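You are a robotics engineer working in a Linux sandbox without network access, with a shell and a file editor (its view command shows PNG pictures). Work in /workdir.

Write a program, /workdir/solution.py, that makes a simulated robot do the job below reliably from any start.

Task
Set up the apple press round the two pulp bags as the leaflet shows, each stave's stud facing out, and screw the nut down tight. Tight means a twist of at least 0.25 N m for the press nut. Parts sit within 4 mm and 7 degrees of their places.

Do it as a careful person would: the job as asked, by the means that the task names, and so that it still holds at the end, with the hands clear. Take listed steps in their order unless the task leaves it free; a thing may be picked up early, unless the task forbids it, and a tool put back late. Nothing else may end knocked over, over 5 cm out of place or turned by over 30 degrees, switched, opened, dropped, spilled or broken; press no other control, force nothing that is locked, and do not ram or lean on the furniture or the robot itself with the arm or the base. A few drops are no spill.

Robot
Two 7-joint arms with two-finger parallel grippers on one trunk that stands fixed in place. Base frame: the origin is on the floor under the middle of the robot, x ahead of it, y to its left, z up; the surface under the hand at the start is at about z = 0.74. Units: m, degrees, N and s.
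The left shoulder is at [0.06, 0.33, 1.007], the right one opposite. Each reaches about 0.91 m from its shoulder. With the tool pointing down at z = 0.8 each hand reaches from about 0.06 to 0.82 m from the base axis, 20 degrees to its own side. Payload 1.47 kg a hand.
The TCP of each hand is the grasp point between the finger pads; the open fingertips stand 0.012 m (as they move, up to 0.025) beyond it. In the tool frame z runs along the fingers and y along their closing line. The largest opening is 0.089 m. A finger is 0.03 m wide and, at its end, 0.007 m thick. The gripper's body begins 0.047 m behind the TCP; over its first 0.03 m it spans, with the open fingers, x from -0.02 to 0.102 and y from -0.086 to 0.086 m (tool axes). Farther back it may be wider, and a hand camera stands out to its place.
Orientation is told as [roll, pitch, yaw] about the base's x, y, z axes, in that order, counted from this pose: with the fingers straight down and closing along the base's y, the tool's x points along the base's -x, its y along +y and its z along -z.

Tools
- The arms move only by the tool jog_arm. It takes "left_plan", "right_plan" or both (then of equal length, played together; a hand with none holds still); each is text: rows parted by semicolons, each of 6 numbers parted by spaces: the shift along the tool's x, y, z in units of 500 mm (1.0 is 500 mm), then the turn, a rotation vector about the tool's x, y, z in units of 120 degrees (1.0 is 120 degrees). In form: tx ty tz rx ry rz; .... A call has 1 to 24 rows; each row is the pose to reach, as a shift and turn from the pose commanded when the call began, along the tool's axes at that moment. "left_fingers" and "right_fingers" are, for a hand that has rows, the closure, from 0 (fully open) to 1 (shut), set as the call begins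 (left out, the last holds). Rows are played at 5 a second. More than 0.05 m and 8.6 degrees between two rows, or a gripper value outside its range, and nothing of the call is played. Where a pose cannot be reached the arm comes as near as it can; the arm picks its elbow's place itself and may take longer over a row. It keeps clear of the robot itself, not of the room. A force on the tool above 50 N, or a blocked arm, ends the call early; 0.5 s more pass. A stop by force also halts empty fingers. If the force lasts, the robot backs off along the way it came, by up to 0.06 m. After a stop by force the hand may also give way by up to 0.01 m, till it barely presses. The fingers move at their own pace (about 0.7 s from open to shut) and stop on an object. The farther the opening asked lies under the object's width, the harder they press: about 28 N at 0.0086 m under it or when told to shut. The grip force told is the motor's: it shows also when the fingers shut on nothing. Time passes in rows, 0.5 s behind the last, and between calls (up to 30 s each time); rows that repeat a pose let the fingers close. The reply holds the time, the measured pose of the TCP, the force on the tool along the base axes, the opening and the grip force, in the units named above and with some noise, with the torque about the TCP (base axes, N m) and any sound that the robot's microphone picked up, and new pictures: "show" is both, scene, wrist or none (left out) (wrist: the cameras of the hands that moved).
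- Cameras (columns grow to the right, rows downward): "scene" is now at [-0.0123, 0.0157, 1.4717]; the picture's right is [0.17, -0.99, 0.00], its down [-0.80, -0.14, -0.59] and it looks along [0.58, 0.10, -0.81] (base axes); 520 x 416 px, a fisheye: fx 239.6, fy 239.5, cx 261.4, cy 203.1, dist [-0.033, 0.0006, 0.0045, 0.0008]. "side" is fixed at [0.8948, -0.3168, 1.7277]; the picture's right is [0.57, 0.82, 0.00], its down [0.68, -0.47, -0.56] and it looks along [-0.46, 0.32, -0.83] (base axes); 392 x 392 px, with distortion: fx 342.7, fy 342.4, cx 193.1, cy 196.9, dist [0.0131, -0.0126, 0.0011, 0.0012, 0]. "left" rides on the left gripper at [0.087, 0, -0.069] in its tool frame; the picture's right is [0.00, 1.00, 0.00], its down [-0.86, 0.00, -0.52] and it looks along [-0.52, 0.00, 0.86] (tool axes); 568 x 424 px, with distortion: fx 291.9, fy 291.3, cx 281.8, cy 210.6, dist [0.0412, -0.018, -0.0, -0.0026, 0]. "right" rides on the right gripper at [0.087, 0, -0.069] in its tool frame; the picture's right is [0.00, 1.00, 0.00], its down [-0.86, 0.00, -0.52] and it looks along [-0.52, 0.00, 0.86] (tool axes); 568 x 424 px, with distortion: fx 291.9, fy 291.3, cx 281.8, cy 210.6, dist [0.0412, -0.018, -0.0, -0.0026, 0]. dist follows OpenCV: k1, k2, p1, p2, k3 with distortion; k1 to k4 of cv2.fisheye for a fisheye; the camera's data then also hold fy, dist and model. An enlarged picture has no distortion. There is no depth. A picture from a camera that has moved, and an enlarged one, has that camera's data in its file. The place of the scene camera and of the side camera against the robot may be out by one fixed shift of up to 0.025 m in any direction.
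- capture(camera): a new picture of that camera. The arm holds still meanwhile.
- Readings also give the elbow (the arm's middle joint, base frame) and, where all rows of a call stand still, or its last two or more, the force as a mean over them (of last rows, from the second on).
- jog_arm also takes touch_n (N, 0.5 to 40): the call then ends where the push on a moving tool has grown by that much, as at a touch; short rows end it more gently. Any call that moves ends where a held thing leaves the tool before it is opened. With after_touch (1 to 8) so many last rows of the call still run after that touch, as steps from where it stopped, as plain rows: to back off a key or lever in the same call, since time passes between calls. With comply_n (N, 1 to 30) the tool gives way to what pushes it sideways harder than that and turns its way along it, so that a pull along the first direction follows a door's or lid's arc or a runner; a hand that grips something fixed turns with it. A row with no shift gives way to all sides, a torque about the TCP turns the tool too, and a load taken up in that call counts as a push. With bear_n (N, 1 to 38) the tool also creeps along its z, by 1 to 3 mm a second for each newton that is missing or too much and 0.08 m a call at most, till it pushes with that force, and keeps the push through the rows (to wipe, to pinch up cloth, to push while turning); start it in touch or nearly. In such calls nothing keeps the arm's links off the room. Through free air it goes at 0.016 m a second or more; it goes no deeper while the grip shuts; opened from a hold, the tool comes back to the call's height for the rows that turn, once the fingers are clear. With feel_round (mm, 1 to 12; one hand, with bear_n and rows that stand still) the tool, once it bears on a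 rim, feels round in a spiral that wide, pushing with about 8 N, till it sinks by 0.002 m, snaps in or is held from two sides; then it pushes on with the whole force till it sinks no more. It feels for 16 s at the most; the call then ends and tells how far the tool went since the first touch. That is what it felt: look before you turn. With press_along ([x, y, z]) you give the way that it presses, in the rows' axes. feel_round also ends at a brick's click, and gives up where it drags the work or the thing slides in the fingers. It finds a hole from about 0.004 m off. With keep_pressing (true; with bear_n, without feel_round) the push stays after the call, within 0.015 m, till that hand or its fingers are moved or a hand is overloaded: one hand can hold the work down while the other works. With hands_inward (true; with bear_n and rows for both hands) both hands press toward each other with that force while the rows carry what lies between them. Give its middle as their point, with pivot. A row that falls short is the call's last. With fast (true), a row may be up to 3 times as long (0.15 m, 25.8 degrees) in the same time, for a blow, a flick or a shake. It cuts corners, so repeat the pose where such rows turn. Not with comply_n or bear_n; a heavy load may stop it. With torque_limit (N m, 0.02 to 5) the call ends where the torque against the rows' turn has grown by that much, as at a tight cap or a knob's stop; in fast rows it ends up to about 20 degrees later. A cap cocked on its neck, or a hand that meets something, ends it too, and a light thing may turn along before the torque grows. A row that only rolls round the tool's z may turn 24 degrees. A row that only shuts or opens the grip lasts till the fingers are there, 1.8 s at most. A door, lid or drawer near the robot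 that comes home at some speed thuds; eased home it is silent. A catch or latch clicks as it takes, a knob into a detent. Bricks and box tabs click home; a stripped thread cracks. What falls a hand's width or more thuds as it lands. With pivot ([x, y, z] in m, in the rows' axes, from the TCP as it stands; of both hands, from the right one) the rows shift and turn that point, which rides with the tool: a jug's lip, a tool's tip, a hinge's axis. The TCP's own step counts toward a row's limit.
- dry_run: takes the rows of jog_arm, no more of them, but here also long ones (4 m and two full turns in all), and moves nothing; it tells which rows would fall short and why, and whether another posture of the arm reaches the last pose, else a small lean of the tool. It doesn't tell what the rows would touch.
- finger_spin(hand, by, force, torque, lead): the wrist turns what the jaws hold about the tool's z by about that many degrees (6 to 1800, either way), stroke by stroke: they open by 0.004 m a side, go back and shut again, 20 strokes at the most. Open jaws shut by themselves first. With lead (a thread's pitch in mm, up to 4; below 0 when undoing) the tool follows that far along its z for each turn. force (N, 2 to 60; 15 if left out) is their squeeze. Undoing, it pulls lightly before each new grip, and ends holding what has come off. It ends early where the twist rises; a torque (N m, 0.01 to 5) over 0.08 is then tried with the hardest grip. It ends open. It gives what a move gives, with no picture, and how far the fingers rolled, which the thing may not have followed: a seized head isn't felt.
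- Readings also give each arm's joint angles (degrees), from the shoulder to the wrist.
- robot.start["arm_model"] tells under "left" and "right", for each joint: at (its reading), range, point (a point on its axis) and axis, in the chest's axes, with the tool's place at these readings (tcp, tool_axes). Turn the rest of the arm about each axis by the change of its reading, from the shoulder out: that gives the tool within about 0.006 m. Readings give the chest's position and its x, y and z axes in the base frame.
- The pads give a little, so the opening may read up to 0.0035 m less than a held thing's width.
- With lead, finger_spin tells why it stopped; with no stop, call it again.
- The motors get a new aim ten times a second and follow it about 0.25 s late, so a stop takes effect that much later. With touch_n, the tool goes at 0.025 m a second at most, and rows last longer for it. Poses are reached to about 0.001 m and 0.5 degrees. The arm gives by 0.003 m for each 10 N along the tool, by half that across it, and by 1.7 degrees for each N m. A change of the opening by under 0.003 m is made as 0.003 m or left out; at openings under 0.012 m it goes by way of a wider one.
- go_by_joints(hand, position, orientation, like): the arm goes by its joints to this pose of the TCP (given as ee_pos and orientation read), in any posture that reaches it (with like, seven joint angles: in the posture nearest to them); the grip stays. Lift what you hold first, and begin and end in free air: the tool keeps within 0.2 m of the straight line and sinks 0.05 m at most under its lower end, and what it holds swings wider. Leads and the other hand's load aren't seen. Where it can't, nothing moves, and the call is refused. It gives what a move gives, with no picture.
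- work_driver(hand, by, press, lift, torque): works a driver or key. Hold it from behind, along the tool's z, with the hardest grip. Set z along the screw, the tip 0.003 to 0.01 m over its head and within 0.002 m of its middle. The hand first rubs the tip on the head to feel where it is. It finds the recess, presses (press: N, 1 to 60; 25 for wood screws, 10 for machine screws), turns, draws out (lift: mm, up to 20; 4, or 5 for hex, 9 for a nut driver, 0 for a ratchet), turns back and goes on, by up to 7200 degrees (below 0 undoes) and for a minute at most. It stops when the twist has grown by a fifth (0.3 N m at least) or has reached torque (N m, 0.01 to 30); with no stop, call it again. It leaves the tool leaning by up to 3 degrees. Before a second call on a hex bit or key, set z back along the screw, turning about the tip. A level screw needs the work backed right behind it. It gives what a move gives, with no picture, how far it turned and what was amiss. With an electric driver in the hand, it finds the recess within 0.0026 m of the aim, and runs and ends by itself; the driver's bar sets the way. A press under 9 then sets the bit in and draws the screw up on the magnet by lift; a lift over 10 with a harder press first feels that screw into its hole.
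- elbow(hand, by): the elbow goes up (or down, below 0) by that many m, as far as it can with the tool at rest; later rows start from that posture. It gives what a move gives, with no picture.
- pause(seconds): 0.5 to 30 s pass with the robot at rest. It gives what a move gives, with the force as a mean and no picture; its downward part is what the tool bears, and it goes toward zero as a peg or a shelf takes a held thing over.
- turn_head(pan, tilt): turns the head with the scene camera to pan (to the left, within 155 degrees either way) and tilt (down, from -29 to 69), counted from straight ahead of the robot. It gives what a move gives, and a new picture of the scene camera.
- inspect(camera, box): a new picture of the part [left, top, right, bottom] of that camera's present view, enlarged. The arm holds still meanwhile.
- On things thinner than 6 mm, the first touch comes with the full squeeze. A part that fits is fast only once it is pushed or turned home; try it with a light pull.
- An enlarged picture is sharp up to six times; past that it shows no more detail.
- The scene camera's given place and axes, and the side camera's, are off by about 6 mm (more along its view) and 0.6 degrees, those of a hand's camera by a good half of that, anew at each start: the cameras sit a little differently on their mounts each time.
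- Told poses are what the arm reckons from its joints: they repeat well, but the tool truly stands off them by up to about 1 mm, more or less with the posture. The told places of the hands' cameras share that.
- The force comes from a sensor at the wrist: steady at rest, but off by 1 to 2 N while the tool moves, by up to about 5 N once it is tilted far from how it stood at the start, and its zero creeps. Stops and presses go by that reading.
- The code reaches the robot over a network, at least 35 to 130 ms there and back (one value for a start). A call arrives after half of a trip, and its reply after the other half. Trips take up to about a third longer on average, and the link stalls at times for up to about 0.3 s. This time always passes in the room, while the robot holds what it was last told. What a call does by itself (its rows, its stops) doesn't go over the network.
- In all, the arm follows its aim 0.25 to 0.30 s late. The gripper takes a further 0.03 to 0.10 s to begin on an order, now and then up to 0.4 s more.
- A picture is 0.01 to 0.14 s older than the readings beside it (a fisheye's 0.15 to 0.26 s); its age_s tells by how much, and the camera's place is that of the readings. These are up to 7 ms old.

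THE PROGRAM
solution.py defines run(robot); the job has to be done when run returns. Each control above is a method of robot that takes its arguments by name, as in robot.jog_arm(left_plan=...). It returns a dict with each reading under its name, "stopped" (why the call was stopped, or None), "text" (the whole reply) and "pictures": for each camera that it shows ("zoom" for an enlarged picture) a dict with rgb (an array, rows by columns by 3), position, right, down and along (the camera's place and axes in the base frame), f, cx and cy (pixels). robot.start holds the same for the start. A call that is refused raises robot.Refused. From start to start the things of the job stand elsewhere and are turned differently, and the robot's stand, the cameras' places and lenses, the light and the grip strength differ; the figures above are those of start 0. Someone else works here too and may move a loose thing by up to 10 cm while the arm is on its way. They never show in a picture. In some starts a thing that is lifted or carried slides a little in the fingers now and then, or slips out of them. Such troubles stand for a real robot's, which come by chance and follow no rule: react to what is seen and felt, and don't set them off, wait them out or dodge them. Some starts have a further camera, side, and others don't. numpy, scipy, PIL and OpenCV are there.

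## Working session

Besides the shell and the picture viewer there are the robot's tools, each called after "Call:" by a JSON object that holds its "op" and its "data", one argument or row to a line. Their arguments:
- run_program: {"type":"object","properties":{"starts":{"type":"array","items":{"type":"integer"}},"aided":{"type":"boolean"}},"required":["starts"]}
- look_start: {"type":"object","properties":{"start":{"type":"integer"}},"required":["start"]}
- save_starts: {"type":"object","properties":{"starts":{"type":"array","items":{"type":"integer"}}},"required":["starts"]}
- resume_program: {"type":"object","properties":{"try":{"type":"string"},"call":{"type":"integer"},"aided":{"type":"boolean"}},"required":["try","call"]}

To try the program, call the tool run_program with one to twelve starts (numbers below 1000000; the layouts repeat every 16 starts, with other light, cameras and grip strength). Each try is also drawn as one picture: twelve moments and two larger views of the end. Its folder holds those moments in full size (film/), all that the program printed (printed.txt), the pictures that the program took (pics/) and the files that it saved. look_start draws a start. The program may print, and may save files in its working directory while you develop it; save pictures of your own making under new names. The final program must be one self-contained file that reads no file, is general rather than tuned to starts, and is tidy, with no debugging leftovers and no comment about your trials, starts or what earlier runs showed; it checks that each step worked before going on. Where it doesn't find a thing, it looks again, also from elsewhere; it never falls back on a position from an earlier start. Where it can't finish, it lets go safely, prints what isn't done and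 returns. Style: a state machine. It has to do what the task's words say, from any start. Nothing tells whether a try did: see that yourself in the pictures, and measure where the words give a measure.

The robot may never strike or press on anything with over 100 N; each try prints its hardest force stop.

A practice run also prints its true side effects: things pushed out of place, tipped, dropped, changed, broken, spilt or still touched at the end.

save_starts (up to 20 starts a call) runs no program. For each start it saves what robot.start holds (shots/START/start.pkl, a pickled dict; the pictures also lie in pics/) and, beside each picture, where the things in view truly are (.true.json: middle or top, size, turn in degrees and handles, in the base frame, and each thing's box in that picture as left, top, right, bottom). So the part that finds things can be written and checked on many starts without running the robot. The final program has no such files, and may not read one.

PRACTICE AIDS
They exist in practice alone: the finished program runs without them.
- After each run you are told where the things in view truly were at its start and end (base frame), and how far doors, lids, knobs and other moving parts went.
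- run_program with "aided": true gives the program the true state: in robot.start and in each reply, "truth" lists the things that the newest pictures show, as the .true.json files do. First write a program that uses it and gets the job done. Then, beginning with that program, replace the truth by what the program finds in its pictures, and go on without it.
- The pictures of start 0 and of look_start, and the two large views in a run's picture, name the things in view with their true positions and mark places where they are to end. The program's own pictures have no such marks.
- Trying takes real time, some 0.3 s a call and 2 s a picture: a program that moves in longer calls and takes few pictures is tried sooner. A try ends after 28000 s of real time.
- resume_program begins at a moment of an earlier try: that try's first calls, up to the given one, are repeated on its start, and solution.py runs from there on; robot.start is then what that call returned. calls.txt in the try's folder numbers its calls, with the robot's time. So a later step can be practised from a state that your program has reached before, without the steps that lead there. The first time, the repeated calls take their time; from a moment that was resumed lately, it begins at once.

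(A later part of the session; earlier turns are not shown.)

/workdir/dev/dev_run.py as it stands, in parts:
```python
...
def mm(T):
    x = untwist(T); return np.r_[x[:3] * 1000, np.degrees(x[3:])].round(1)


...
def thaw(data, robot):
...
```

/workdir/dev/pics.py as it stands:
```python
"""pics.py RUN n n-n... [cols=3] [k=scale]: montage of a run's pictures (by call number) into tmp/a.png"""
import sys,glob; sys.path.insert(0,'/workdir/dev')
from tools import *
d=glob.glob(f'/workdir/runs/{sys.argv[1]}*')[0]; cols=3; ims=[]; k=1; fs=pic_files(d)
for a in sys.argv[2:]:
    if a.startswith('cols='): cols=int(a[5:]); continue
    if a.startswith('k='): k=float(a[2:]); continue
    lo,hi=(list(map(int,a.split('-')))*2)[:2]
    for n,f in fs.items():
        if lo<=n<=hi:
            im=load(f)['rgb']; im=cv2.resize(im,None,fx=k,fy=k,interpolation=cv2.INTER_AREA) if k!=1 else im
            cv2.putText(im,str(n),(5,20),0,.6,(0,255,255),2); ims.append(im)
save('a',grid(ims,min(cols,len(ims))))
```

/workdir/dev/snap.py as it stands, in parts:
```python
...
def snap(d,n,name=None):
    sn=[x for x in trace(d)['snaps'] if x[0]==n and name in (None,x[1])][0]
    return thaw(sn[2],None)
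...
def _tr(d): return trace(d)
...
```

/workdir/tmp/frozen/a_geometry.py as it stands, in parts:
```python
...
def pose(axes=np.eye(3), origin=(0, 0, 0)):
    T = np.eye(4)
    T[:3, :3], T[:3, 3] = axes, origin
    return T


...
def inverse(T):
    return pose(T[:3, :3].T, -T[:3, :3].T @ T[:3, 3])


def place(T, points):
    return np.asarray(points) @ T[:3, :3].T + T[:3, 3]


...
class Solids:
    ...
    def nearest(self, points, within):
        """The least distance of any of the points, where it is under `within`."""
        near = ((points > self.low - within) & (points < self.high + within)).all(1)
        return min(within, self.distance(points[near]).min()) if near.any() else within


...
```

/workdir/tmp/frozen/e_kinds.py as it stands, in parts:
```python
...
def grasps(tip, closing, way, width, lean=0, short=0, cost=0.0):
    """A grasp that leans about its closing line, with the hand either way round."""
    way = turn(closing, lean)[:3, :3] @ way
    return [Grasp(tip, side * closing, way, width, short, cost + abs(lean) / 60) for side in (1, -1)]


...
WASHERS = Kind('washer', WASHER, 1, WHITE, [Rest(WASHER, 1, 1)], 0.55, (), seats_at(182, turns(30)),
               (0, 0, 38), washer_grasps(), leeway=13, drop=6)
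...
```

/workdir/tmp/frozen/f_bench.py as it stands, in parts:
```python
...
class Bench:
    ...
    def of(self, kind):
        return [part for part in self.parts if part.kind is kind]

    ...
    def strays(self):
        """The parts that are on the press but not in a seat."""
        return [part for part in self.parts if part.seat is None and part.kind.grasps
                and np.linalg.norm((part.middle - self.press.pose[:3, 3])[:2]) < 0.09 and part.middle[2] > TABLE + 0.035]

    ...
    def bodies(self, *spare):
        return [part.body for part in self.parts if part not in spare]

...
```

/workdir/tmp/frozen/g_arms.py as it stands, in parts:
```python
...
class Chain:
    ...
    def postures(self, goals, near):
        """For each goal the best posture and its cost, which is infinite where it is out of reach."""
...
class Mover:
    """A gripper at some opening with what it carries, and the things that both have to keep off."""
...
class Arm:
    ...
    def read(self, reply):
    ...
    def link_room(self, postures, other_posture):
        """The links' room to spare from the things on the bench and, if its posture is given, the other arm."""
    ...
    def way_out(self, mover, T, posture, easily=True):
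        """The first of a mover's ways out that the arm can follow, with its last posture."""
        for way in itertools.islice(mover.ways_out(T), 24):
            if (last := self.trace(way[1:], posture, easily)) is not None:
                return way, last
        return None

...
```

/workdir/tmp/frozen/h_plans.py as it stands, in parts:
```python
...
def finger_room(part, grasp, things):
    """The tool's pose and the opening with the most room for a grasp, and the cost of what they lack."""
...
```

Call:
{"op": "run_program", "data": {
  "starts": [208,210,211,212,214,215],
  "aided": true
}}

```text
start 208: the program ran to its end; ended at 1029 s after 535 calls; force stops 0; side effects: none; picture: runs/033_start208/film.png
truly, at the start (base frame, m): pulp bag middle [0.353, 0.3, 0.784], turned 92.0 degrees; half plate middle [0.303, 0.459, 0.761], turned -116.0 degrees; pulp bag middle [0.356, 0.218, 0.784], turned -88.0 degrees; half plate middle [0.607, -0.177, 0.761], turned 3.0 degrees; stave middle [0.501, 0.514, 0.746], turned 130.0 degrees; stave middle [0.471, 0.278, 0.746], turned -21.0 degrees; stave middle [0.389, 0.399, 0.746], turned 171.0 degrees; stave middle [0.333, 0.376, 0.75], turned -13.0 degrees; stave middle [0.629, 0.167, 0.746], turned 159.0 degrees; stave middle [0.596, -0.288, 0.746], turned 174.0 degrees; stave middle [0.437, -0.445, 0.746], turned 49.0 degrees; stave middle [0.382, -0.443, 0.746], turned 45.0 degrees; stave middle [0.441, -0.192, 0.759], turned 76.0 degrees; stave middle [0.426, -0.374, 0.748], turned 80.0 degrees; press hoop middle [0.397, -0.186, 0.748], turned 85.0 degrees; bridge block middle [0.269, 0.107, 0.752], turned -85.0 degrees
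truly, at the end (base frame, m): pulp bag middle [0.486, 0.08, 0.816], turned 91.0 degrees; half plate middle [0.486, 0.018, 0.877], turned -90.0 degrees; pulp bag middle [0.486, 0.02, 0.816], turned -91.0 degrees; half plate middle [0.485, 0.082, 0.877], turned 90.0 degrees; stave middle [0.523, 0.103, 0.832], turned 144.0 degrees; stave middle [0.486, 0.115, 0.832], turned -180.0 degrees; stave middle [0.484, -0.016, 0.832], turned 0.0 degrees; stave middle [0.447, -0.003, 0.832], turned -36.0 degrees; stave middle [0.423, 0.07, 0.832], turned -108.0 degrees; stave middle [0.547, 0.07, 0.832], turned 108.0 degrees; stave middle [0.547, 0.03, 0.832], turned 72.0 degrees; stave middle [0.524, -0.003, 0.832], turned 36.0 degrees; stave middle [0.446, 0.103, 0.832], turned -144.0 degrees; stave middle [0.423, 0.03, 0.832], turned -72.0 degrees; press hoop middle [0.485, 0.05, 0.87], turned 90.0 degrees; bridge block middle [0.485, 0.05, 0.91], turned -90.0 degrees
The press is set up and the nut is tight.

start 210: the program ran to its end; ended at 1715 s after 993 calls; force stops 0; side effects: none; picture: runs/033_start210/film.png
truly, at the start (base frame, m): pulp bag middle [0.37, 0.276, 0.784], turned 90.0 degrees; half plate middle [0.441, 0.439, 0.761], turned 47.0 degrees; pulp bag middle [0.37, 0.194, 0.784], turned -90.0 degrees; half plate middle [0.359, -0.445, 0.761], turned -83.0 degrees; stave middle [0.453, 0.162, 0.746], turned -1.0 degrees; stave middle [0.609, 0.145, 0.751], turned -119.0 degrees; stave middle [0.581, 0.253, 0.746], turned -1.0 degrees; stave middle [0.521, 0.489, 0.746], turned 83.0 degrees; stave middle [0.484, 0.297, 0.746], turned -13.0 degrees; stave middle [0.404, -0.399, 0.748], turned 99.0 degrees; stave middle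 [0.368, -0.517, 0.746], turned 44.0 degrees; stave middle [0.327, -0.331, 0.746], turned -107.0 degrees; stave middle [0.619, -0.088, 0.746], turned -146.0 degrees; stave middle [0.62, -0.196, 0.746], turned -8.0 degrees; press hoop middle [0.369, -0.228, 0.748], turned 3.0 degrees; bridge block middle [0.311, 0.056, 0.752], turned -78.0 degrees
truly, at the end (base frame, m): pulp bag middle [0.486, 0.029, 0.816], turned 90.0 degrees; half plate middle [0.486, -0.032, 0.877], turned -90.0 degrees; pulp bag middle [0.485, -0.03, 0.816], turned -91.0 degrees; half plate middle [0.486, 0.031, 0.877], turned 90.0 degrees; stave middle [0.523, -0.053, 0.832], turned 36.0 degrees; stave middle [0.447, 0.053, 0.832], turned -145.0 degrees; stave middle [0.547, -0.021, 0.832], turned 72.0 degrees; stave middle [0.524, 0.052, 0.832], turned 144.0 degrees; stave middle [0.447, -0.053, 0.832], turned -36.0 degrees; stave middle [0.484, -0.065, 0.832], turned 0.0 degrees; stave middle [0.547, 0.02, 0.832], turned 108.0 degrees; stave middle [0.423, -0.02, 0.832], turned -72.0 degrees; stave middle [0.423, 0.02, 0.832], turned -108.0 degrees; stave middle [0.484, 0.065, 0.832], turned -180.0 degrees; press hoop middle [0.485, 0.0, 0.87], turned 90.0 degrees; bridge block middle [0.486, -0.001, 0.91], turned -90.0 degrees
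PICK: the left hand missed the washer
CHOOSE: no washer can be reached
CHOOSE: no washer can be reached
CHOOSE: no washer can be reached
CHOOSE: no washer can be reached
CHOOSE: no washer can be reached
CHOOSE: no washer can be reached
CHOOSE: no washer can be reached
CHOOSE: no washer can be reached
CHOOSE: no washer can be reached
CHOOSE: no washer can be reached
CHOOSE: no washer can be reached
CHOOSE: no washer can be reached
CHOOSE: no washer can be reached
Not done: 1 x washer not set, 1 x nut not set, nut not tight.

start 211: the program ran to its end; ended at 1209 s after 626 calls; force stops 0; side effects: none; picture: runs/033_start211/film.png
truly, at the start (base frame, m): pulp bag middle [0.35, 0.174, 0.784], turned 77.0 degrees; half plate middle [0.558, 0.368, 0.761], turned 157.0 degrees; pulp bag middle [0.332, 0.095, 0.784], turned -103.0 degrees; half plate middle [0.445, -0.603, 0.761], turned -49.0 degrees; stave middle [0.496, 0.115, 0.748], turned 144.0 degrees; stave middle [0.597, 0.097, 0.748], turned 161.0 degrees; stave middle [0.464, 0.393, 0.746], turned 156.0 degrees; stave middle [0.642, 0.107, 0.747], turned -29.0 degrees; stave middle [0.458, 0.208, 0.748], turned 78.0 degrees; stave middle [0.569, -0.501, 0.746], turned -63.0 degrees; stave middle [0.23, -0.284, 0.742], turned -70.0 degrees; stave middle [0.448, -0.442, 0.746], turned 176.0 degrees; stave middle [0.346, -0.566, 0.746], turned -4.0 degrees; stave middle [0.599, -0.39, 0.746], turned 176.0 degrees; press hoop middle [0.361, -0.334, 0.748], turned 8.0 degrees; bridge block middle [0.261, -0.025, 0.752], turned -90.0 degrees
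truly, at the end (base frame, m): pulp bag middle [0.485, -0.132, 0.816], turned -90.0 degrees; half plate middle [0.485, -0.132, 0.877], turned -90.0 degrees; pulp bag middle [0.485, -0.069, 0.816], turned 89.0 degrees; half plate middle [0.485, -0.068, 0.877], turned 90.0 degrees; stave middle [0.422, -0.08, 0.832], turned -107.0 degrees; stave middle [0.547, -0.121, 0.832], turned 71.0 degrees; stave middle [0.547, -0.079, 0.832], turned 107.0 degrees; stave middle [0.524, -0.153, 0.832], turned 36.0 degrees; stave middle [0.524, -0.047, 0.832], turned 144.0 degrees; stave middle [0.486, -0.165, 0.832], turned 0.0 degrees; stave middle [0.447, -0.153, 0.832], turned -35.0 degrees; stave middle [0.485, -0.035, 0.832], turned 180.0 degrees; stave middle [0.423, -0.12, 0.832], turned -71.0 degrees; stave middle [0.447, -0.047, 0.832], turned -144.0 degrees; press hoop middle [0.485, -0.099, 0.87], turned 90.0 degrees; bridge block middle [0.485, -0.1, 0.91], turned -90.0 degrees
CHOOSE: no stave can be reached
LOOK: the stave has less room than it seemed
PICK: the right hand missed the hoop
The press is set up and the nut is tight.

start 212: the program ran to its end; ended at 1269 s after 642 calls; force stops 0; side effects: none; picture: runs/033_start212/film.png
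truly, at the start (base frame, m): pulp bag middle [0.352, 0.297, 0.784], turned 85.0 degrees; half plate middle [0.305, 0.436, 0.761], turned 65.0 degrees; pulp bag middle [0.345, 0.216, 0.784], turned -95.0 degrees; half plate middle [0.329, -0.469, 0.761], turned -78.0 degrees; stave middle [0.428, 0.372, 0.749], turned 12.0 degrees; stave middle [0.601, 0.167, 0.746], turned -34.0 degrees; stave middle [0.599, 0.227, 0.747], turned -33.0 degrees; stave middle [0.473, 0.42, 0.746], turned -9.0 degrees; stave middle [0.614, 0.393, 0.753], turned 74.0 degrees; stave middle [0.46, -0.467, 0.746], turned -35.0 degrees; stave middle [0.615, -0.453, 0.746], turned 150.0 degrees; stave middle [0.65, -0.19, 0.748], turned 157.0 degrees; stave middle [0.456, -0.365, 0.746], turned -134.0 degrees; stave middle [0.676, -0.3, 0.746], turned 20.0 degrees; press hoop middle [0.365, -0.257, 0.748], turned -13.0 degrees; bridge block middle [0.255, 0.098, 0.752], turned 76.0 degrees
truly, at the end (base frame, m): pulp bag middle [0.485, 0.031, 0.816], turned 90.0 degrees; half plate middle [0.485, -0.031, 0.877], turned -90.0 degrees; pulp bag middle [0.484, -0.03, 0.816], turned -90.0 degrees; half plate middle [0.484, 0.031, 0.877], turned 91.0 degrees; stave middle [0.546, -0.02, 0.832], turned 72.0 degrees; stave middle [0.523, -0.053, 0.832], turned 36.0 degrees; stave middle [0.485, -0.066, 0.832], turned 1.0 degrees; stave middle [0.547, 0.019, 0.832], turned 107.0 degrees; stave middle [0.484, 0.066, 0.832], turned 180.0 degrees; stave middle [0.523, 0.052, 0.832], turned 144.0 degrees; stave middle [0.447, 0.054, 0.832], turned -145.0 degrees; stave middle [0.447, -0.053, 0.832], turned -36.0 degrees; stave middle [0.423, 0.02, 0.832], turned -108.0 degrees; stave middle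 [0.423, -0.02, 0.832], turned -72.0 degrees; press hoop middle [0.483, 0.0, 0.87], turned 90.0 degrees; bridge block middle [0.485, 0.0, 0.91], turned 90.0 degrees
CHOOSE: no stave can be reached
PICK: the nut left the left hand
The press is set up and the nut is tight.

start 214: the program ran to its end; ended at 1429 s after 738 calls; force stops 0; side effects: none; picture: runs/033_start214/film.png
truly, at the start (base frame, m): pulp bag middle [0.42, 0.376, 0.784], turned 90.0 degrees; half plate middle [0.418, 0.563, 0.761], turned -166.0 degrees; pulp bag middle [0.42, 0.294, 0.784], turned -90.0 degrees; half plate middle [0.412, -0.337, 0.761], turned -18.0 degrees; stave middle [0.554, 0.546, 0.746], turned 131.0 degrees; stave middle [0.654, 0.527, 0.746], turned -153.0 degrees; stave middle [0.682, 0.435, 0.746], turned 82.0 degrees; stave middle [0.487, 0.23, 0.746], turned 138.0 degrees; stave middle [0.652, 0.361, 0.746], turned -27.0 degrees; stave middle [0.508, -0.375, 0.746], turned -137.0 degrees; stave middle [0.687, -0.242, 0.746], turned 179.0 degrees; stave middle [0.424, -0.042, 0.754], turned -179.0 degrees; stave middle [0.639, -0.074, 0.746], turned 18.0 degrees; stave middle [0.379, -0.239, 0.746], turned 59.0 degrees; press hoop middle [0.435, -0.135, 0.748], turned 0.0 degrees; bridge block middle [0.325, 0.149, 0.752], turned -147.0 degrees
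truly, at the end (base frame, m): pulp bag middle [0.535, 0.13, 0.816], turned 91.0 degrees; half plate middle [0.536, 0.131, 0.877], turned 90.0 degrees; pulp bag middle [0.537, 0.071, 0.816], turned -92.0 degrees; half plate middle [0.536, 0.07, 0.877], turned -90.0 degrees; stave middle [0.535, 0.165, 0.832], turned 180.0 degrees; stave middle [0.473, 0.121, 0.832], turned -108.0 degrees; stave middle [0.496, 0.047, 0.832], turned -36.0 degrees; stave middle [0.597, 0.08, 0.832], turned 72.0 degrees; stave middle [0.497, 0.152, 0.832], turned -144.0 degrees; stave middle [0.573, 0.152, 0.832], turned 143.0 degrees; stave middle [0.473, 0.08, 0.832], turned -72.0 degrees; stave middle [0.597, 0.12, 0.832], turned 108.0 degrees; stave middle [0.535, 0.034, 0.832], turned 0.0 degrees; stave middle [0.574, 0.047, 0.832], turned 36.0 degrees; press hoop middle [0.535, 0.1, 0.87], turned -90.0 degrees; bridge block middle [0.535, 0.1, 0.91], turned -90.0 degrees
SEAT: the left arm fell short
SEAT: the half plate stopped 31 mm over its seat
SEAT: the half plate stopped 31 mm over its seat
SEAT: the half plate stopped 30 mm over its seat
SEAT: the half plate stopped 31 mm over its seat
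SEAT: the half plate stopped 31 mm over its seat
SEAT: the half plate stopped 32 mm over its seat
SEAT: the half plate stopped 32 mm over its seat
SEAT: the half plate stopped 32 mm over its seat
SEAT: the half plate stopped 32 mm over its seat
SEAT: the half plate stopped 31 mm over its seat
PICK: the nut left the right hand
The press is set up and the nut is tight.

start 215: the program ran to its end; ended at 1101 s after 559 calls; force stops 0; side effects: none; picture: runs/033_start215/film.png
truly, at the start (base frame, m): pulp bag middle [0.374, 0.24, 0.784], turned 87.0 degrees; half plate middle [0.382, 0.429, 0.761], turned 172.0 degrees; pulp bag middle [0.37, 0.159, 0.784], turned -93.0 degrees; half plate middle [0.324, -0.478, 0.761], turned -172.0 degrees; stave middle [0.676, 0.328, 0.796], turned 15.0 degrees; stave middle [0.287, 0.255, 0.749], turned -15.0 degrees; stave middle [0.455, 0.134, 0.746], turned 169.0 degrees; stave middle [0.544, 0.426, 0.746], turned -95.0 degrees; stave middle [0.623, 0.132, 0.746], turned -171.0 degrees; stave middle [0.629, -0.173, 0.746], turned -113.0 degrees; stave middle [0.54, -0.411, 0.746], turned 170.0 degrees; stave middle [0.436, -0.506, 0.746], turned 38.0 degrees; stave middle [0.675, -0.276, 0.746], turned -162.0 degrees; stave middle [0.475, -0.412, 0.746], turned -18.0 degrees; press hoop middle [0.431, -0.289, 0.748], turned 2.0 degrees; bridge block middle [0.357, 0.045, 0.752], turned -100.0 degrees
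truly, at the end (base frame, m): pulp bag middle [0.535, -0.08, 0.816], turned -89.0 degrees; half plate middle [0.536, -0.019, 0.877], turned 90.0 degrees; pulp bag middle [0.536, -0.021, 0.816], turned 89.0 degrees; half plate middle [0.535, -0.08, 0.877], turned -90.0 degrees; stave middle [0.536, -0.116, 0.832], turned 0.0 degrees; stave middle [0.473, -0.07, 0.832], turned -72.0 degrees; stave middle [0.597, -0.071, 0.832], turned 72.0 degrees; stave middle [0.598, -0.03, 0.832], turned 108.0 degrees; stave middle [0.497, -0.103, 0.832], turned -36.0 degrees; stave middle [0.473, -0.03, 0.832], turned -109.0 degrees; stave middle [0.574, -0.103, 0.832], turned 36.0 degrees; stave middle [0.497, 0.003, 0.832], turned -144.0 degrees; stave middle [0.574, 0.003, 0.832], turned 144.0 degrees; stave middle [0.535, 0.015, 0.832], turned -180.0 degrees; press hoop middle [0.535, -0.05, 0.87], turned 90.0 degrees; bridge block middle [0.535, -0.05, 0.91], turned -90.0 degrees
HAND_OVER: the stave cannot be made out in the right hand
The press is set up and the nut is tight.
```

```bash
cd /workdir; for s in 208 210 211 212 214 215; do echo == $s; grep -h "nut at\|^END\|calibrate\|REFUSED\|SOUND\|MISSING" runs/033_start$s/log.txt | cut -c1-150 | awk '{k=$1 $2; c[k]++; if(c[k]<=3) print}'; grep -c REFUSED runs/033_start$s/log.txt; done; n=$(grep -n "missed the washer" runs/033_start210/log.txt | head -1 | cut -d: -f1); sed -n "$((n-12)),$((n+14))p" runs/033_start210/log.txt | cut -c1-200
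```

```text
== 208
   REFUSED go_by_joints it found no way there; nothing moved
   calibrate 0.959 [484.61  50.03 739.93] 0.031 [ 0.3  0.6  3.5 -0.2 -0.  -0.4] [-1.5 -2.7  1.8  0.2 -0.3  0.3]
   REFUSED go_by_joints it found no way there; nothing moved
   REFUSED go_by_joints it found no way there; nothing moved
[449 t=848 cpu=98] LOOK Pick l nut at [257 -92 752] tip [ 0  0 29] z [ 0.  0. -1.] opening 0.039 way 2
[457 t=861 cpu=98] LINE_UP Placing l nut at [256 -92 872] tip [485  50 971] z [ 0.  0. -1.] opening 0.04 seat 0
   nut at 189.118 [np.float64(0.3), np.float64(0.32), np.float64(0.2)]
END 531 1028.9 98.965
4
== 210
   calibrate 0.945 [484.97  -0.06 739.74] -0.008 [ 1.9 -2.8 -0.2  0.1 -0.   0.1] [-2.  -2.5  0.1  0.1  0.2  0.1]
[500 t=962 cpu=154] LOOK Pick r nut at [ 269 -108  752] tip [ 0  0 29] z [ 0. -0. -1.] opening 0.039 way 2
END 993 1715.2 235.19
0
== 211
   REFUSED go_by_joints it found no way there; nothing moved
   REFUSED go_by_joints it found no way there; nothing moved
   calibrate 0.95 [485.42 -99.74 740.02] 0.014 [-1.6 -0.9 -7.1  0.  -0.1  0.3] [ 1.9 -0.4 -4.7 -0.5  0.1  0.2]
   REFUSED go_by_joints it found no way there; nothing moved
[537 t=1033 cpu=166] LOOK Pick l nut at [ 295 -197  752] tip [ 0  0 29] z [ 0. -0. -1.] opening 0.039 way 2
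[546 t=1050 cpu=166] LINE_UP Placing l nut at [ 296 -197  872] tip [ 485 -100  972] z [ 0.  0. -1.] opening 0.04 seat 0
   nut at 189.817 [np.float64(0.38), np.float64(0.21), np.float64(0.18)]
END 620 1208.8 166.717
6
== 212
   calibrate 0.937 [484.84   0.68 739.6 ] 0.175 [ 2.3  1.3 -2.5  0.  -0.1  0.2] [ 3.5  1.9 -3.4 -0.2  0.1 -0.2]
[542 t=1063 cpu=179] LOOK Pick l nut at [ 287 -102  752] tip [ 0  0 29] z [ 0. -0. -1.] opening 0.039 way 2
[561 t=1090 cpu=181] LOOK Pick r nut at [ 286 -103  753] tip [ 0  0 29] z [-0. -0. -1.] opening 0.039 way 2
[568 t=1104 cpu=181] LINE_UP Placing r nut at [ 286 -104  873] tip [484   1 971] z [ 0. -0. -1.] opening 0.04 seat 0
   nut at 189.608 [np.float64(0.41), np.float64(0.42), np.float64(0.25)]
END 642 1269.0 181.778
0
== 214
   calibrate 0.949 [534.95  99.79 740.07] -0.039 [ 3.8  2.4  3.3 -0.   0.2 -0.1] [ 1.8 -0.7  7.1 -0.3  0.1 -0.1]
   REFUSED go_by_joints it found no way there; nothing moved
   REFUSED go_by_joints it found no way there; nothing moved
   REFUSED go_by_joints it found no way there; nothing moved
[639 t=1232 cpu=158] LOOK Pick r nut at [324 -29 752] tip [ 0  0 29] z [-0.  0. -1.] opening 0.039 way 2
[656 t=1254 cpu=159] LOOK Pick r nut at [325 -45 752] tip [ 0  0 29] z [ 0. -0. -1.] opening 0.039 way 2
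[663 t=1265 cpu=159] LINE_UP Placing r nut at [325 -44 872] tip [535 100 972] z [ 0. -0. -1.] opening 0.04 seat 0
   nut at 188.388 [np.float64(0.39), np.float64(0.4), np.float64(0.29)]
END 735 1429.2 159.758
3
== 215
   calibrate 0.955 [535.42 -49.75 740.18] 0.046 [ 4.1  2.5 -3.1 -0.1 -0.2 -0.2] [-1.6  4.   3.7 -0.3  0.6  0.3]
   REFUSED go_by_joints it found no way there; nothing moved
   REFUSED go_by_joints it found no way there; nothing moved
   REFUSED go_by_joints it found no way there; nothing moved
[475 t=932 cpu=147] LOOK Pick r nut at [ 327 -137  752] tip [ 0  0 29] z [ 0.  0. -1.] opening 0.039 way 2
[483 t=944 cpu=148] LINE_UP Placing r nut at [ 327 -138  872] tip [535 -50 972] z [ 0.  0. -1.] opening 0.04 seat 0
   nut at 191.588 [np.float64(0.44), np.float64(0.43), np.float64(0.27)]
END 556 1101.0 148.317
3
   press press base  q 0.795 c 0.0 n 137.0 [ 0.  -0.1  0.   0.  -0.   0. ]
[476 t=927 cpu=151] SEAT 
   stop 478 stopped in row 17 (left hand): the force on the tool changed by as much as was asked; the commanded pose now lies on the row's line, as far along as t
   feel True [ 0.5 -0.5 -5.1  0.  -0.1  0.1] [-0.3  0.1  0.5] [ 0.04 -0.03  0.  ]
[480 t=935 cpu=151] VERIFY 
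   seated bridge True q 0.908 c 0.0 n 116.0 [ 0.2 -0.3  0.2  0.   0.1  0.1]
[481 t=935 cpu=151] CHOOSE 
[481 t=935 cpu=152] LOOK Pick l washer at [280 -47 744] tip [ 0  0 27] z [ 0. -0. -1.] opening 0.045 way 2
   refit washer True q 0.749 c 0.884 n 58.0 [-0.1 -0.1 -0.1  0.  -0.  -0. ]
[485 t=940 cpu=152] PICK 
   ease [-0.3  0.1  0.2 -0.   0.  -0.3] [-0.5  0.1 -0.3]
   grip 44.8 [-0.3 -0.2 -0.3] [ 0.2 -0.3 -0.4]
   SETBACK the left hand missed the washer
[489 t=946 cpu=152] RECOVER 
[491 t=950 cpu=152] SURVEY 
   refit washer False q 0.001 c 0.0 n 173.0 [ 0.  0.  0. -0.  0.  0.]
   found press:1 leafl:1 rack:2 bag:2 tray:1 bridg:1 hoop:1 washe:1 nut:1 half :2 stave:10 
[500 t=962 cpu=153] CHOOSE 
[500 t=962 cpu=154] LOOK Pick r nut at [ 269 -108  752] tip [ 0  0 29] z [ 0. -0. -1.] opening 0.039 way 2
   refit nut True q 0.672 c 0.997 n 91.0 [-0.1 -0.7 -0.1 -0.  -0.  -0.3]
[503 t=966 cpu=154] PICK 
   ease [ 0.6  0.   0.2 -0.1 -0.  -0.1] [-0.1 -0.3 -0.1]
   grip 30.0 [-0.4 -0.3  0. ] [-0.5 -0.4 -1. ]
[507 t=974 cpu=154] CARRY 
[507 t=974 cpu=154] SET_DOWN 
   stop 510 stopped in row 8 (right hand): the force on the tool changed by as much as was asked; the commanded pose now lies on the row's line, as far along as t
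   feel True [  0.    0.2 -19.1   0.3   0.1   0.1] [-0.4 -0.4  0.1] [-0.01  0.01 -0.02]
```

View /workdir/runs/033_start210/film.png

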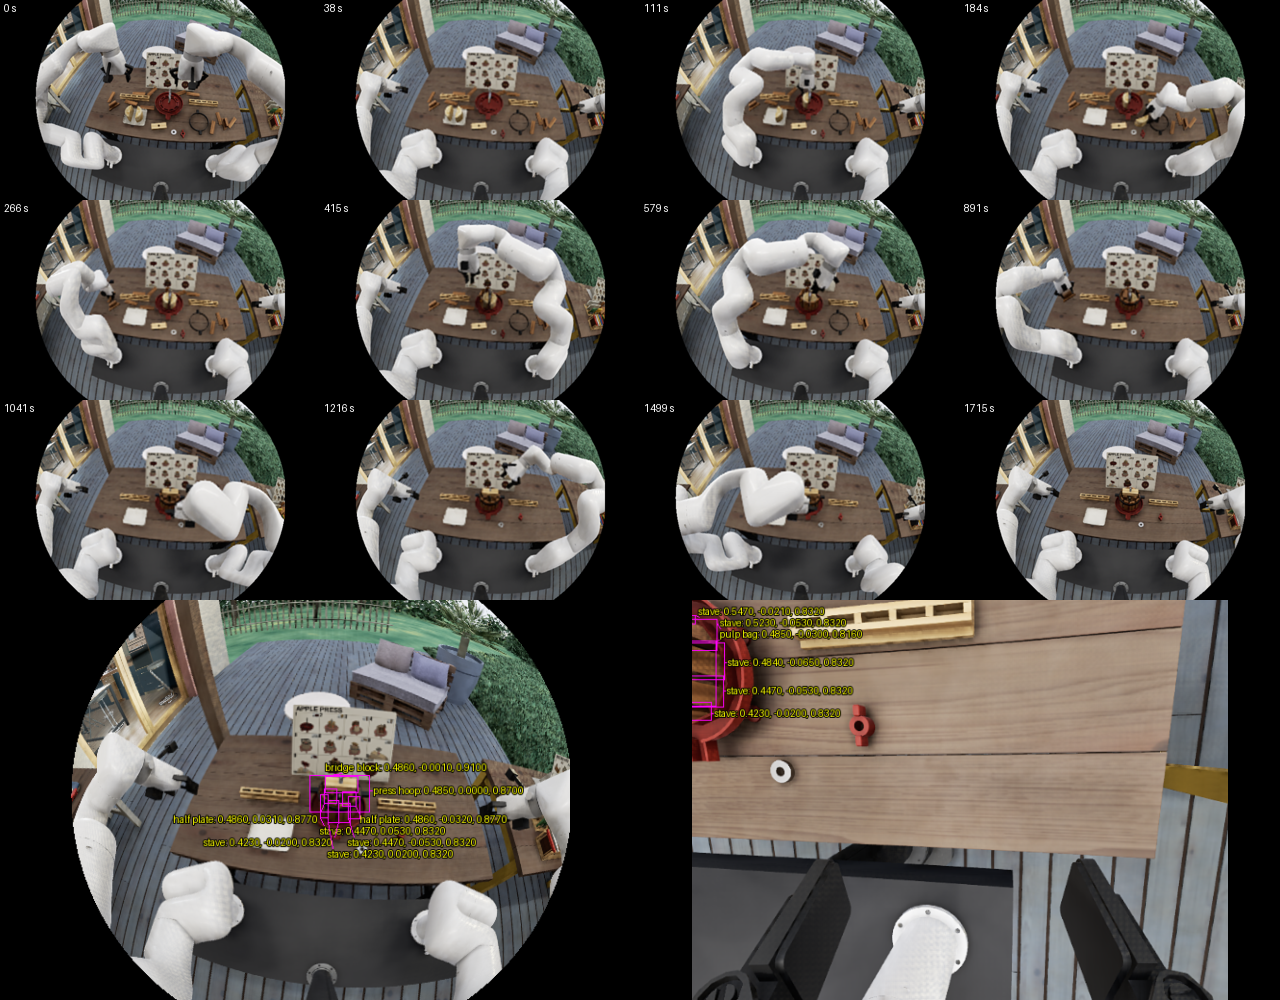

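```bash
cd /workdir && cat dev/calls.py | head -20; cat > tmp/t1.py <<'EOF'
exec(open('/workdir/dev/snap.py').read())
R=_tr('033_start210')['replies']
for n in range(485,492):
    r=R[n][2]; print(n,R[n][0],{k:v for k,v in R[n][1].items() if 'plan' not in k},r.get('left_ee_pos'),r.get('left_opening'),r.get('left_gripper_force'),r.get('left_contact_force'),r.get('stopped'))
for n in (500,540):
  sn=[x for x in _tr('033_start210')['snaps'] if x[0]>=n and x[1]=='choose'][0]; job=thaw(sn[2],None); w=job.bench.of(WASHERS)[0]
  print(sn[0],mm(w.pose))
  for g in w.kind.grasps[:2]: print(finger_room(w,g,job.bench.bodies(w))[0])
EOF
python3 tmp/t1.py; python3 dev/pics.py 033_start210 482-499 k=0.7 cols=4
```

```text
"""calls.py RUN a b: readings of calls"""
import sys,glob,pickle,numpy as np
np.set_printoptions(precision=2,suppress=True,linewidth=200)
R=pickle.load(open(glob.glob(f'/workdir/runs/{sys.argv[1]}*')[0]+'/trace.pkl','rb'))['replies']; t=0
for n in range(int(sys.argv[2]),int(sys.argv[3])+1):
    if n not in R: continue
    name,kw,r,p=R[n]; side=kw.get('hand') or kw.get('camera') or ('left' if 'left_plan' in kw else 'right')
    if name in('inspect','capture'): print(n,name,side); continue
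    rows=len(kw.get(side+'_plan','').split(';'))
    print(n,name[:5],side[0],'t',r['t'],'rows',rows,{k:(round(v,2) if isinstance(v,float) else v) for k,v in kw.items() if k[-4:]!='plan' and k not in('hand','position','orientation','like')} or '',(np.array(r[side+'_ee_pos'])*1000).round(1),np.array(r[side+'_orientation']),'F',np.array(r[side+'_contact_force']),'M',np.array(r[side+'_moment']),'w',r[side+'_opening'],(r['stopped'] or '')[:int(sys.argv[4]) if len(sys.argv)>4 else 60])
    if 'text' in sys.argv: print(r['text'])
485 inspect {'camera': 'left', 'box': [192, 100, 378, 239]} None None None None None
486 jog_arm {'left_fingers': 0.49381327334083236} [0.28, -0.0467, 0.7858] 0.0445 0.1 [-0.2, 0.2, -0.2] None
487 jog_arm {'touch_n': 6} [0.2799, -0.0467, 0.7653] 0.0445 0.1 [-0.5, 0.1, -0.3] None
488 jog_arm {'left_fingers': 1.0} [0.2799, -0.0468, 0.7655] 0.0 18.3 [-0.5, 0.0, 0.0] None
489 jog_arm {'left_fingers': 0.49943757030371205} [0.2799, -0.0468, 0.7655] 0.0448 0.0 [-0.3, -0.2, -0.3] None
490 pause {'seconds': 0.5} [0.2799, -0.0468, 0.7655] 0.0448 0.1 [-0.5, 0.1, -0.5] None
491 jog_arm {} [0.2802, -0.0467, 0.8857] 0.0448 0.0 [0.0, -0.1, -0.2] None
500 [339.5 -94.9 739.6   0.   -0.   -0. ]
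0.0
0.0
561 [339.2 -95.1 738.9  -0.   -0.    0.4]
0.05333333333333333
0.05333333333333333
```

View /workdir/tmp/a.png

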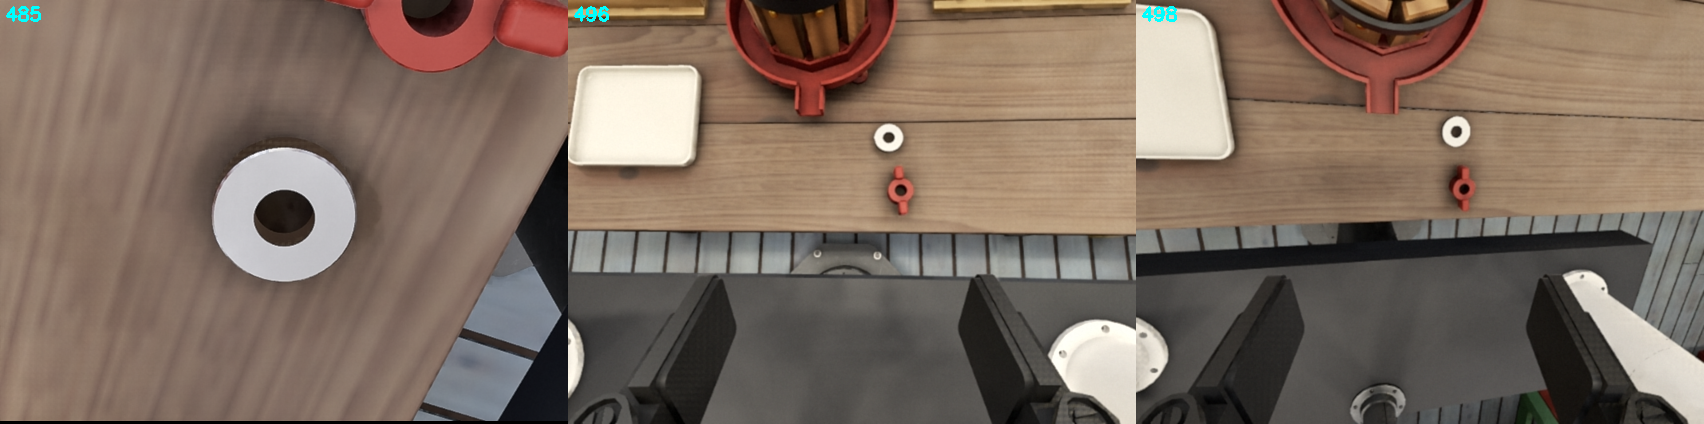

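```bash
cd /workdir && cat > tmp/t1.py <<'EOF'
exec(open('/workdir/dev/snap.py').read())
sn=[x for x in _tr('033_start210')['snaps'] if x[0]>=540 and x[1]=='choose'][0]; job=thaw(sn[2],None); w=job.bench.of(WASHERS)[0]
for p in job.bench.parts: print(p.kind.name,p.seat,(p.middle*1000).round(),end='; ')
print()
print([p.kind.name for p in job.bench.strays()])
for arm in job.arms:
  for g in w.kind.grasps[::3]:
    (q,),(c,)=arm.chain.postures([w.pose@g.pose],arm.joints)
    things=job.bench.bodies(w); cost,found=finger_room(w,g,things)
    print(arm.side,c,cost,found and arm.link_room(q[None],None),found and bool(arm.way_out(Mover(found[1],things+[w.body]),found[0],q)),found and bool(arm.way_out(Mover(g.width,things,[(w.shape,inverse(found[0])@w.pose)]),found[0],q)))
EOF
python3 tmp/t1.py
```

```text
press base None [473.   0. 844.]; leaflet None [759.  -0. 876.]; rack None [539. 280. 754.]; rack None [ 540. -280.  754.]; bag 1 [485. -30. 816.]; bag 0 [485.  31. 816.]; tray None [370. 235. 746.]; bridge 0 [485.   0. 910.]; hoop 0 [485.   0. 870.]; nut None [ 406. -241.  752.]; half plate 1 [485. -31. 877.]; stave 1 [523.  53. 832.]; stave 2 [485.  65. 832.]; stave 9 [547. -20. 832.]; stave 7 [485. -65. 832.]; stave 6 [447. -53. 832.]; stave 5 [423. -20. 832.]; stave 8 [523. -53. 832.]; stave 3 [447.  53. 832.]; stave 0 [547.  20. 832.]; half plate 0 [485.  32. 877.]; stave 4 [423.  20. 832.]; washer None [339. -95. 744.]; 
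[]
left 0.9599030075024103 0.05333333333333333 -0.001481808133796489 True True
left 0.33465744368599865 0.05333333333333333 -0.0013856537728461488 True True
left 0.715010543440336 0.05333333333333333 -0.0014754870775794265 True True
left 0.4009719156405394 0.05333333333333333 -0.0014085753528041978 True True
left 0.4530399618261843 0.05333333333333333 -0.0014293272994777284 True True
left 0.700463176199164 inf None None None
right 0.27384569781956414 0.05333333333333333 -0.0013678594281092832 True True
right 0.6149248819817641 0.05333333333333333 -0.0015253954070964665 True True
right 0.4193062162088086 0.05333333333333333 -0.0013358023925715556 True True
right 0.31156706142285157 0.05333333333333333 -0.0015224170696384182 True True
right 2.823318379179233 0.05333333333333333 -0.0014035913272267692 False True
right 0.23769586831583164 inf None None None
```

```bash
cd /workdir && cat >> tmp/t1.py <<'EOF'
arm=job.arms[1]; g=w.kind.grasps[0]
(q,),(c,)=arm.chain.postures([w.pose@g.pose],arm.joints)
bones=arm.chain.bones(q[None]).reshape(-1,3); print((bones*1000).round()[-8:])
print([(p.kind.name,round(p.shape.nearest(place(inverse(p.pose),bones),.08),4)) for p in job.bench.parts if p.shape.nearest(place(inverse(p.pose),bones),.08)<.08])
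print(arm.chain.points, arm.chain.tool[:3,3])
EOF
python3 tmp/t1.py | tail -20
```

```text
right 0.31156706142285157 0.05333333333333333 -0.0015224170696384182 True True
right 2.823318379179233 0.05333333333333333 -0.0014035913272267692 False True
right 0.23769586831583164 inf None None None
[[ 218. -199. 1124.]
 [ 316. -115.  953.]
 [ 110. -290. 1236.]
 [ 250. -172. 1068.]
 [ 328. -105.  934.]
 [ 123. -280. 1294.]
 [ 282. -145. 1011.]
 [ 339.  -95.  914.]]
[('hoop', np.float64(0.0786))]
[[ 0.06 -0.33  1.01]
 [ 0.06 -0.33  1.01]
 [ 0.01 -0.37  1.29]
 [ 0.05 -0.34  1.3 ]
 [ 0.33 -0.12  1.34]
 [ 0.33 -0.12  1.34]
 [ 0.38 -0.07  1.25]
 [ 0.39 -0.07  1.1 ]] [ 0.39 -0.07  1.1 ]
```

```bash
cd /workdir && show(){ n=$(grep -n "$2" runs/$1/log.txt | sed -n "${5:-1}p" | cut -d: -f1); echo "== $1 $2"; sed -n "$((n-$3)),$((n+$4))p" runs/$1/log.txt | grep -v "force on the tool changed" | sed 's/np.float64//g; s/  */ /g' | cut -c1-190; }; show 033_start211 "no stave can be" 3 22; show 033_start211 "missed the hoop" 6 9; show 033_start212 "no stave can be" 2 8; show 033_start212 "nut left" 6 6;  show 033_start214 "nut left" 6 6; show 033_start215 "cannot be made" 8 10
```

```text
== 033_start211 no stave can be
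[322 t=618 cpu=89] VERIFY 
 seated stave True q 0.877 c 0.0 n 108.0 [ 0.6 0.6 0.5 0.7 -0. 0.1]
[323 t=618 cpu=89] CHOOSE 
 SETBACK no stave can be reached
[323 t=618 cpu=89] RECOVER 
[324 t=619 cpu=89] SURVEY 
 REFUSED go_by_joints it found no way there; nothing moved
 found press:1 leafl:1 rack:2 bag:2 tray:1 bridg:1 hoop:1 washe:1 nut:1 half :2 stave:10 
[367 t=682 cpu=96] CHOOSE 
[367 t=682 cpu=104] LOOK Pick r stave at [597 98 749] tip [-26 0 -11] z [-0.28 0.36 -0.89] opening 0.039 way 2
 stud False flip 0 [ nan nan 0.12 0.06]
 refit stave True q 0.852 c 0.927 n 86.0 [ 2.5 -3. -0.7 0.2 -0.9 -20.4]
[371 t=701 cpu=104] CHOOSE 
[371 t=701 cpu=106] LOOK Pick l stave at [599 96 745] tip [-26 0 3] z [-0.13 -0.19 -0.97] opening 0.039 way 2
 stud False flip 0 [ nan nan 0.12 0.08]
 refit stave True q 0.921 c 0.873 n 144.0 [-3.7 1.7 1. -0.2 0.7 20.4]
[376 t=712 cpu=106] CHOOSE 
[376 t=712 cpu=116] LOOK Pick r stave at [597 98 749] tip [-26 0 -11] z [-0.28 0.37 -0.89] opening 0.039 way 2
 stud False flip 0 [ nan nan 0.13 0.09]
 refit stave True q 0.906 c 0.834 n 125.0 [ 0.6 -0.4 -0.6 -0. -0.4 0.4]
 SETBACK the stave has less room than it seemed
[380 t=731 cpu=116] RECOVER 
[381 t=732 cpu=116] SURVEY 
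 found press:1 leafl:1 rack:2 bag:2 tray:1 bridg:1 hoop:1 washe:1 nut:1 half :2 stave:10 
[390 t=746 cpu=117] CHOOSE 
[390 t=746 cpu=127] LOOK Pick r stave at [597 98 749] tip [-26 0 -11] z [-0.28 0.36 -0.89] opening 0.039 way 2
== 033_start211 missed the hoop
[423 t=839 cpu=153] CHOOSE 
[423 t=839 cpu=153] LOOK Pick r hoop at [ 361 -334 748] tip [ 0 91 27] z [ 0. -0. -1.] opening 0.027 way 2
 refit hoop True q 0.893 c 0.816 n 242.0 [ 0.2 -0.6 -0.3 0. 0.1 0. ]
[427 t=846 cpu=154] PICK 
 ease [ 0.9 -0.1 0. 0.3 -0.1 -0.1] [-0.2 0.1 -0.2]
 grip 26.8 [-0.2 0.1 -0.1] [-0.9 1.5 -1.8]
 SETBACK the right hand missed the hoop
[431 t=852 cpu=154] RECOVER 
[433 t=856 cpu=154] SURVEY 
 refit hoop False q 0.038 c 0.015 n 882.0 [ 0.6 0.5 -0. -0. 0. -0. ]
 found press:1 leafl:1 rack:2 bag:2 tray:1 bridg:1 hoop:1 washe:1 nut:1 half :2 stave:10 
[440 t=865 cpu=155] CHOOSE 
[440 t=865 cpu=156] LOOK Pick r hoop at [ 362 -421 747] tip [ 0 91 27] z [ 0. 0. -1.] opening 0.027 way 2
 refit hoop True q 0.885 c 0.833 n 242.0 [-0.3 -1. 0.7 0.1 0. 0.1]
[443 t=870 cpu=156] PICK 
 ease [ 0.4 0.2 -0.4 0.1 0.1 -0. ] [-0.2 -0.1 -0.1]
== 033_start212 no stave can be
 seated stave True q 0.851 c 0.0 n 108.0 [ 0.6 0.3 0.9 0.8 0.1 -0. ]
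[370 t=764 cpu=148] CHOOSE 
 SETBACK no stave can be reached
[370 t=764 cpu=148] RECOVER 
[371 t=766 cpu=148] SURVEY 
 refit nut False q 0.67 c 0.96 n 683.0 [ 0.2 -0.7 0.8 -0. 0. 2.3]
 found press:1 leafl:1 rack:2 bag:2 tray:1 bridg:1 hoop:1 washe:1 nut:1 half :2 stave:10 
[412 t=825 cpu=161] CHOOSE 
[412 t=825 cpu=162] LOOK Pick l stave at [428 372 750] tip [-24 0 -4] z [-0.47 -0.1 -0.88] opening 0.039 way 2
 stud False flip 0 [ nan nan 0.09 0.02]
 refit stave True q 0.928 c 0.996 n 129.0 [ 0.7 -0.1 0.9 0. -0.1 0.1]
== 033_start212 nut left
[542 t=1063 cpu=179] LOOK Pick l nut at [ 287 -102 752] tip [ 0 0 29] z [ 0. -0. -1.] opening 0.039 way 2
 refit nut True q 0.706 c 0.997 n 84.0 [-0. 0.3 -0.1 0. -0. -0.4]
[546 t=1067 cpu=179] PICK 
 ease [ 0.2 0.1 -0.2 -0.3 0.1 -0.4] [-0.2 -0.6 0.8]
 grip 30.0 [-0.1 -0.6 0.9] [-0.8 0.2 -1.3]
 stop 550 stopped in row 5 (left hand): the held thing left the tool; the commanded pose is now the measured one
 SETBACK the nut left the left hand
[550 t=1074 cpu=179] RECOVER 
[552 t=1077 cpu=179] SURVEY 
 found press:1 leafl:1 rack:2 bag:2 tray:1 bridg:1 hoop:1 washe:1 nut:1 half :2 stave:10 
[561 t=1090 cpu=180] CHOOSE 
[561 t=1090 cpu=181] LOOK Pick r nut at [ 286 -103 753] tip [ 0 0 29] z [-0. -0. -1.] opening 0.039 way 2
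 refit nut True q 0.723 c 0.997 n 84.0 [-1.3 -0.1 -0.2 0. 0. -0.1]
== 033_start214 nut left
[639 t=1232 cpu=158] LOOK Pick r nut at [324 -29 752] tip [ 0 0 29] z [-0. 0. -1.] opening 0.039 way 2
 refit nut True q 0.74 c 0.994 n 81.0 [-0.3 -0.3 -0. -0. 0. 0.6]
[643 t=1236 cpu=158] PICK 
 ease [-0.1 -0.1 -0. 0.2 0. 0.1] [-0.1 0.1 -0.4]
 grip 30.0 [ 0. 0.1 -0.3] [-0.3 -0.4 1. ]
 stop 647 stopped in row 5 (right hand): the held thing left the tool; the commanded pose is now the measured one
 SETBACK the nut left the right hand
[647 t=1243 cpu=158] RECOVER 
[649 t=1246 cpu=158] SURVEY 
 found press:1 leafl:1 rack:2 bag:2 tray:1 bridg:1 hoop:1 washe:1 nut:1 half :2 stave:10 
[656 t=1254 cpu=159] CHOOSE 
[656 t=1254 cpu=159] LOOK Pick r nut at [325 -45 752] tip [ 0 0 29] z [ 0. -0. -1.] opening 0.039 way 2
 refit nut True q 0.727 c 0.996 n 81.0 [-0.3 0.1 -0.1 -0. 0. -0.1]
== 033_start215 cannot be made
 stud True flip 180 [0.73 0. nan 0.01]
[248 t=498 cpu=86] CARRY 
[248 t=498 cpu=90] HAND_OVER HandOver r stave at [ 435 -238 948] tip [ 449 -260 965] z [-0.42 0.77 -0.48]
 load stave q 0.64 c 0.0 n 110.0 [-0.3 -0.3 -5.7 -0.6 0.3 -0. ]
 stud False flip 180 [ nan -0.01 0.36 0. ]
[250 t=504 cpu=90] CARRY 
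[250 t=504 cpu=93] HAND_OVER HandOver r stave at [ 439 -245 946] tip [427 128 976] z [ 0.14 0.28 -0.95]
 load stave setback q 0.514 c 0.0 n 107.0 [ 1.9 0.1 0.1 0.3 -1.3 0.1]
 SETBACK the stave cannot be made out in the right hand
[255 t=516 cpu=94] RECOVER 
[256 t=518 cpu=94] CARRY 
[256 t=518 cpu=100] HAND_OVER HandOver r stave at [435 140 954] tip [420 116 955] z [ 0.45 0.81 -0.37]
 load stave q 0.617 c 0.0 n 107.0 [ 1.7 0.1 -1.7 0. 0.3 -0.4]
 stud True flip 180 [ 0.75 0.01 -0.01 nan]
[260 t=533 cpu=101] CARRY 
[260 t=533 cpu=107] HAND_OVER HandOver r stave at [436 141 949] tip [ 459 -248 962] z [-0.85 0.45 -0.27]
 load stave q 0.616 c 0.0 n 107.0 [-0.7 -0.1 1.1 0.2 0.7 0.5]
 stud True flip 0 [ 0.71 -0.02 nan -0.01]
 ease [ 0. -0.6 0.3 0.1 -0.1 0.1] [-0.6 -0.4 0.2]
```

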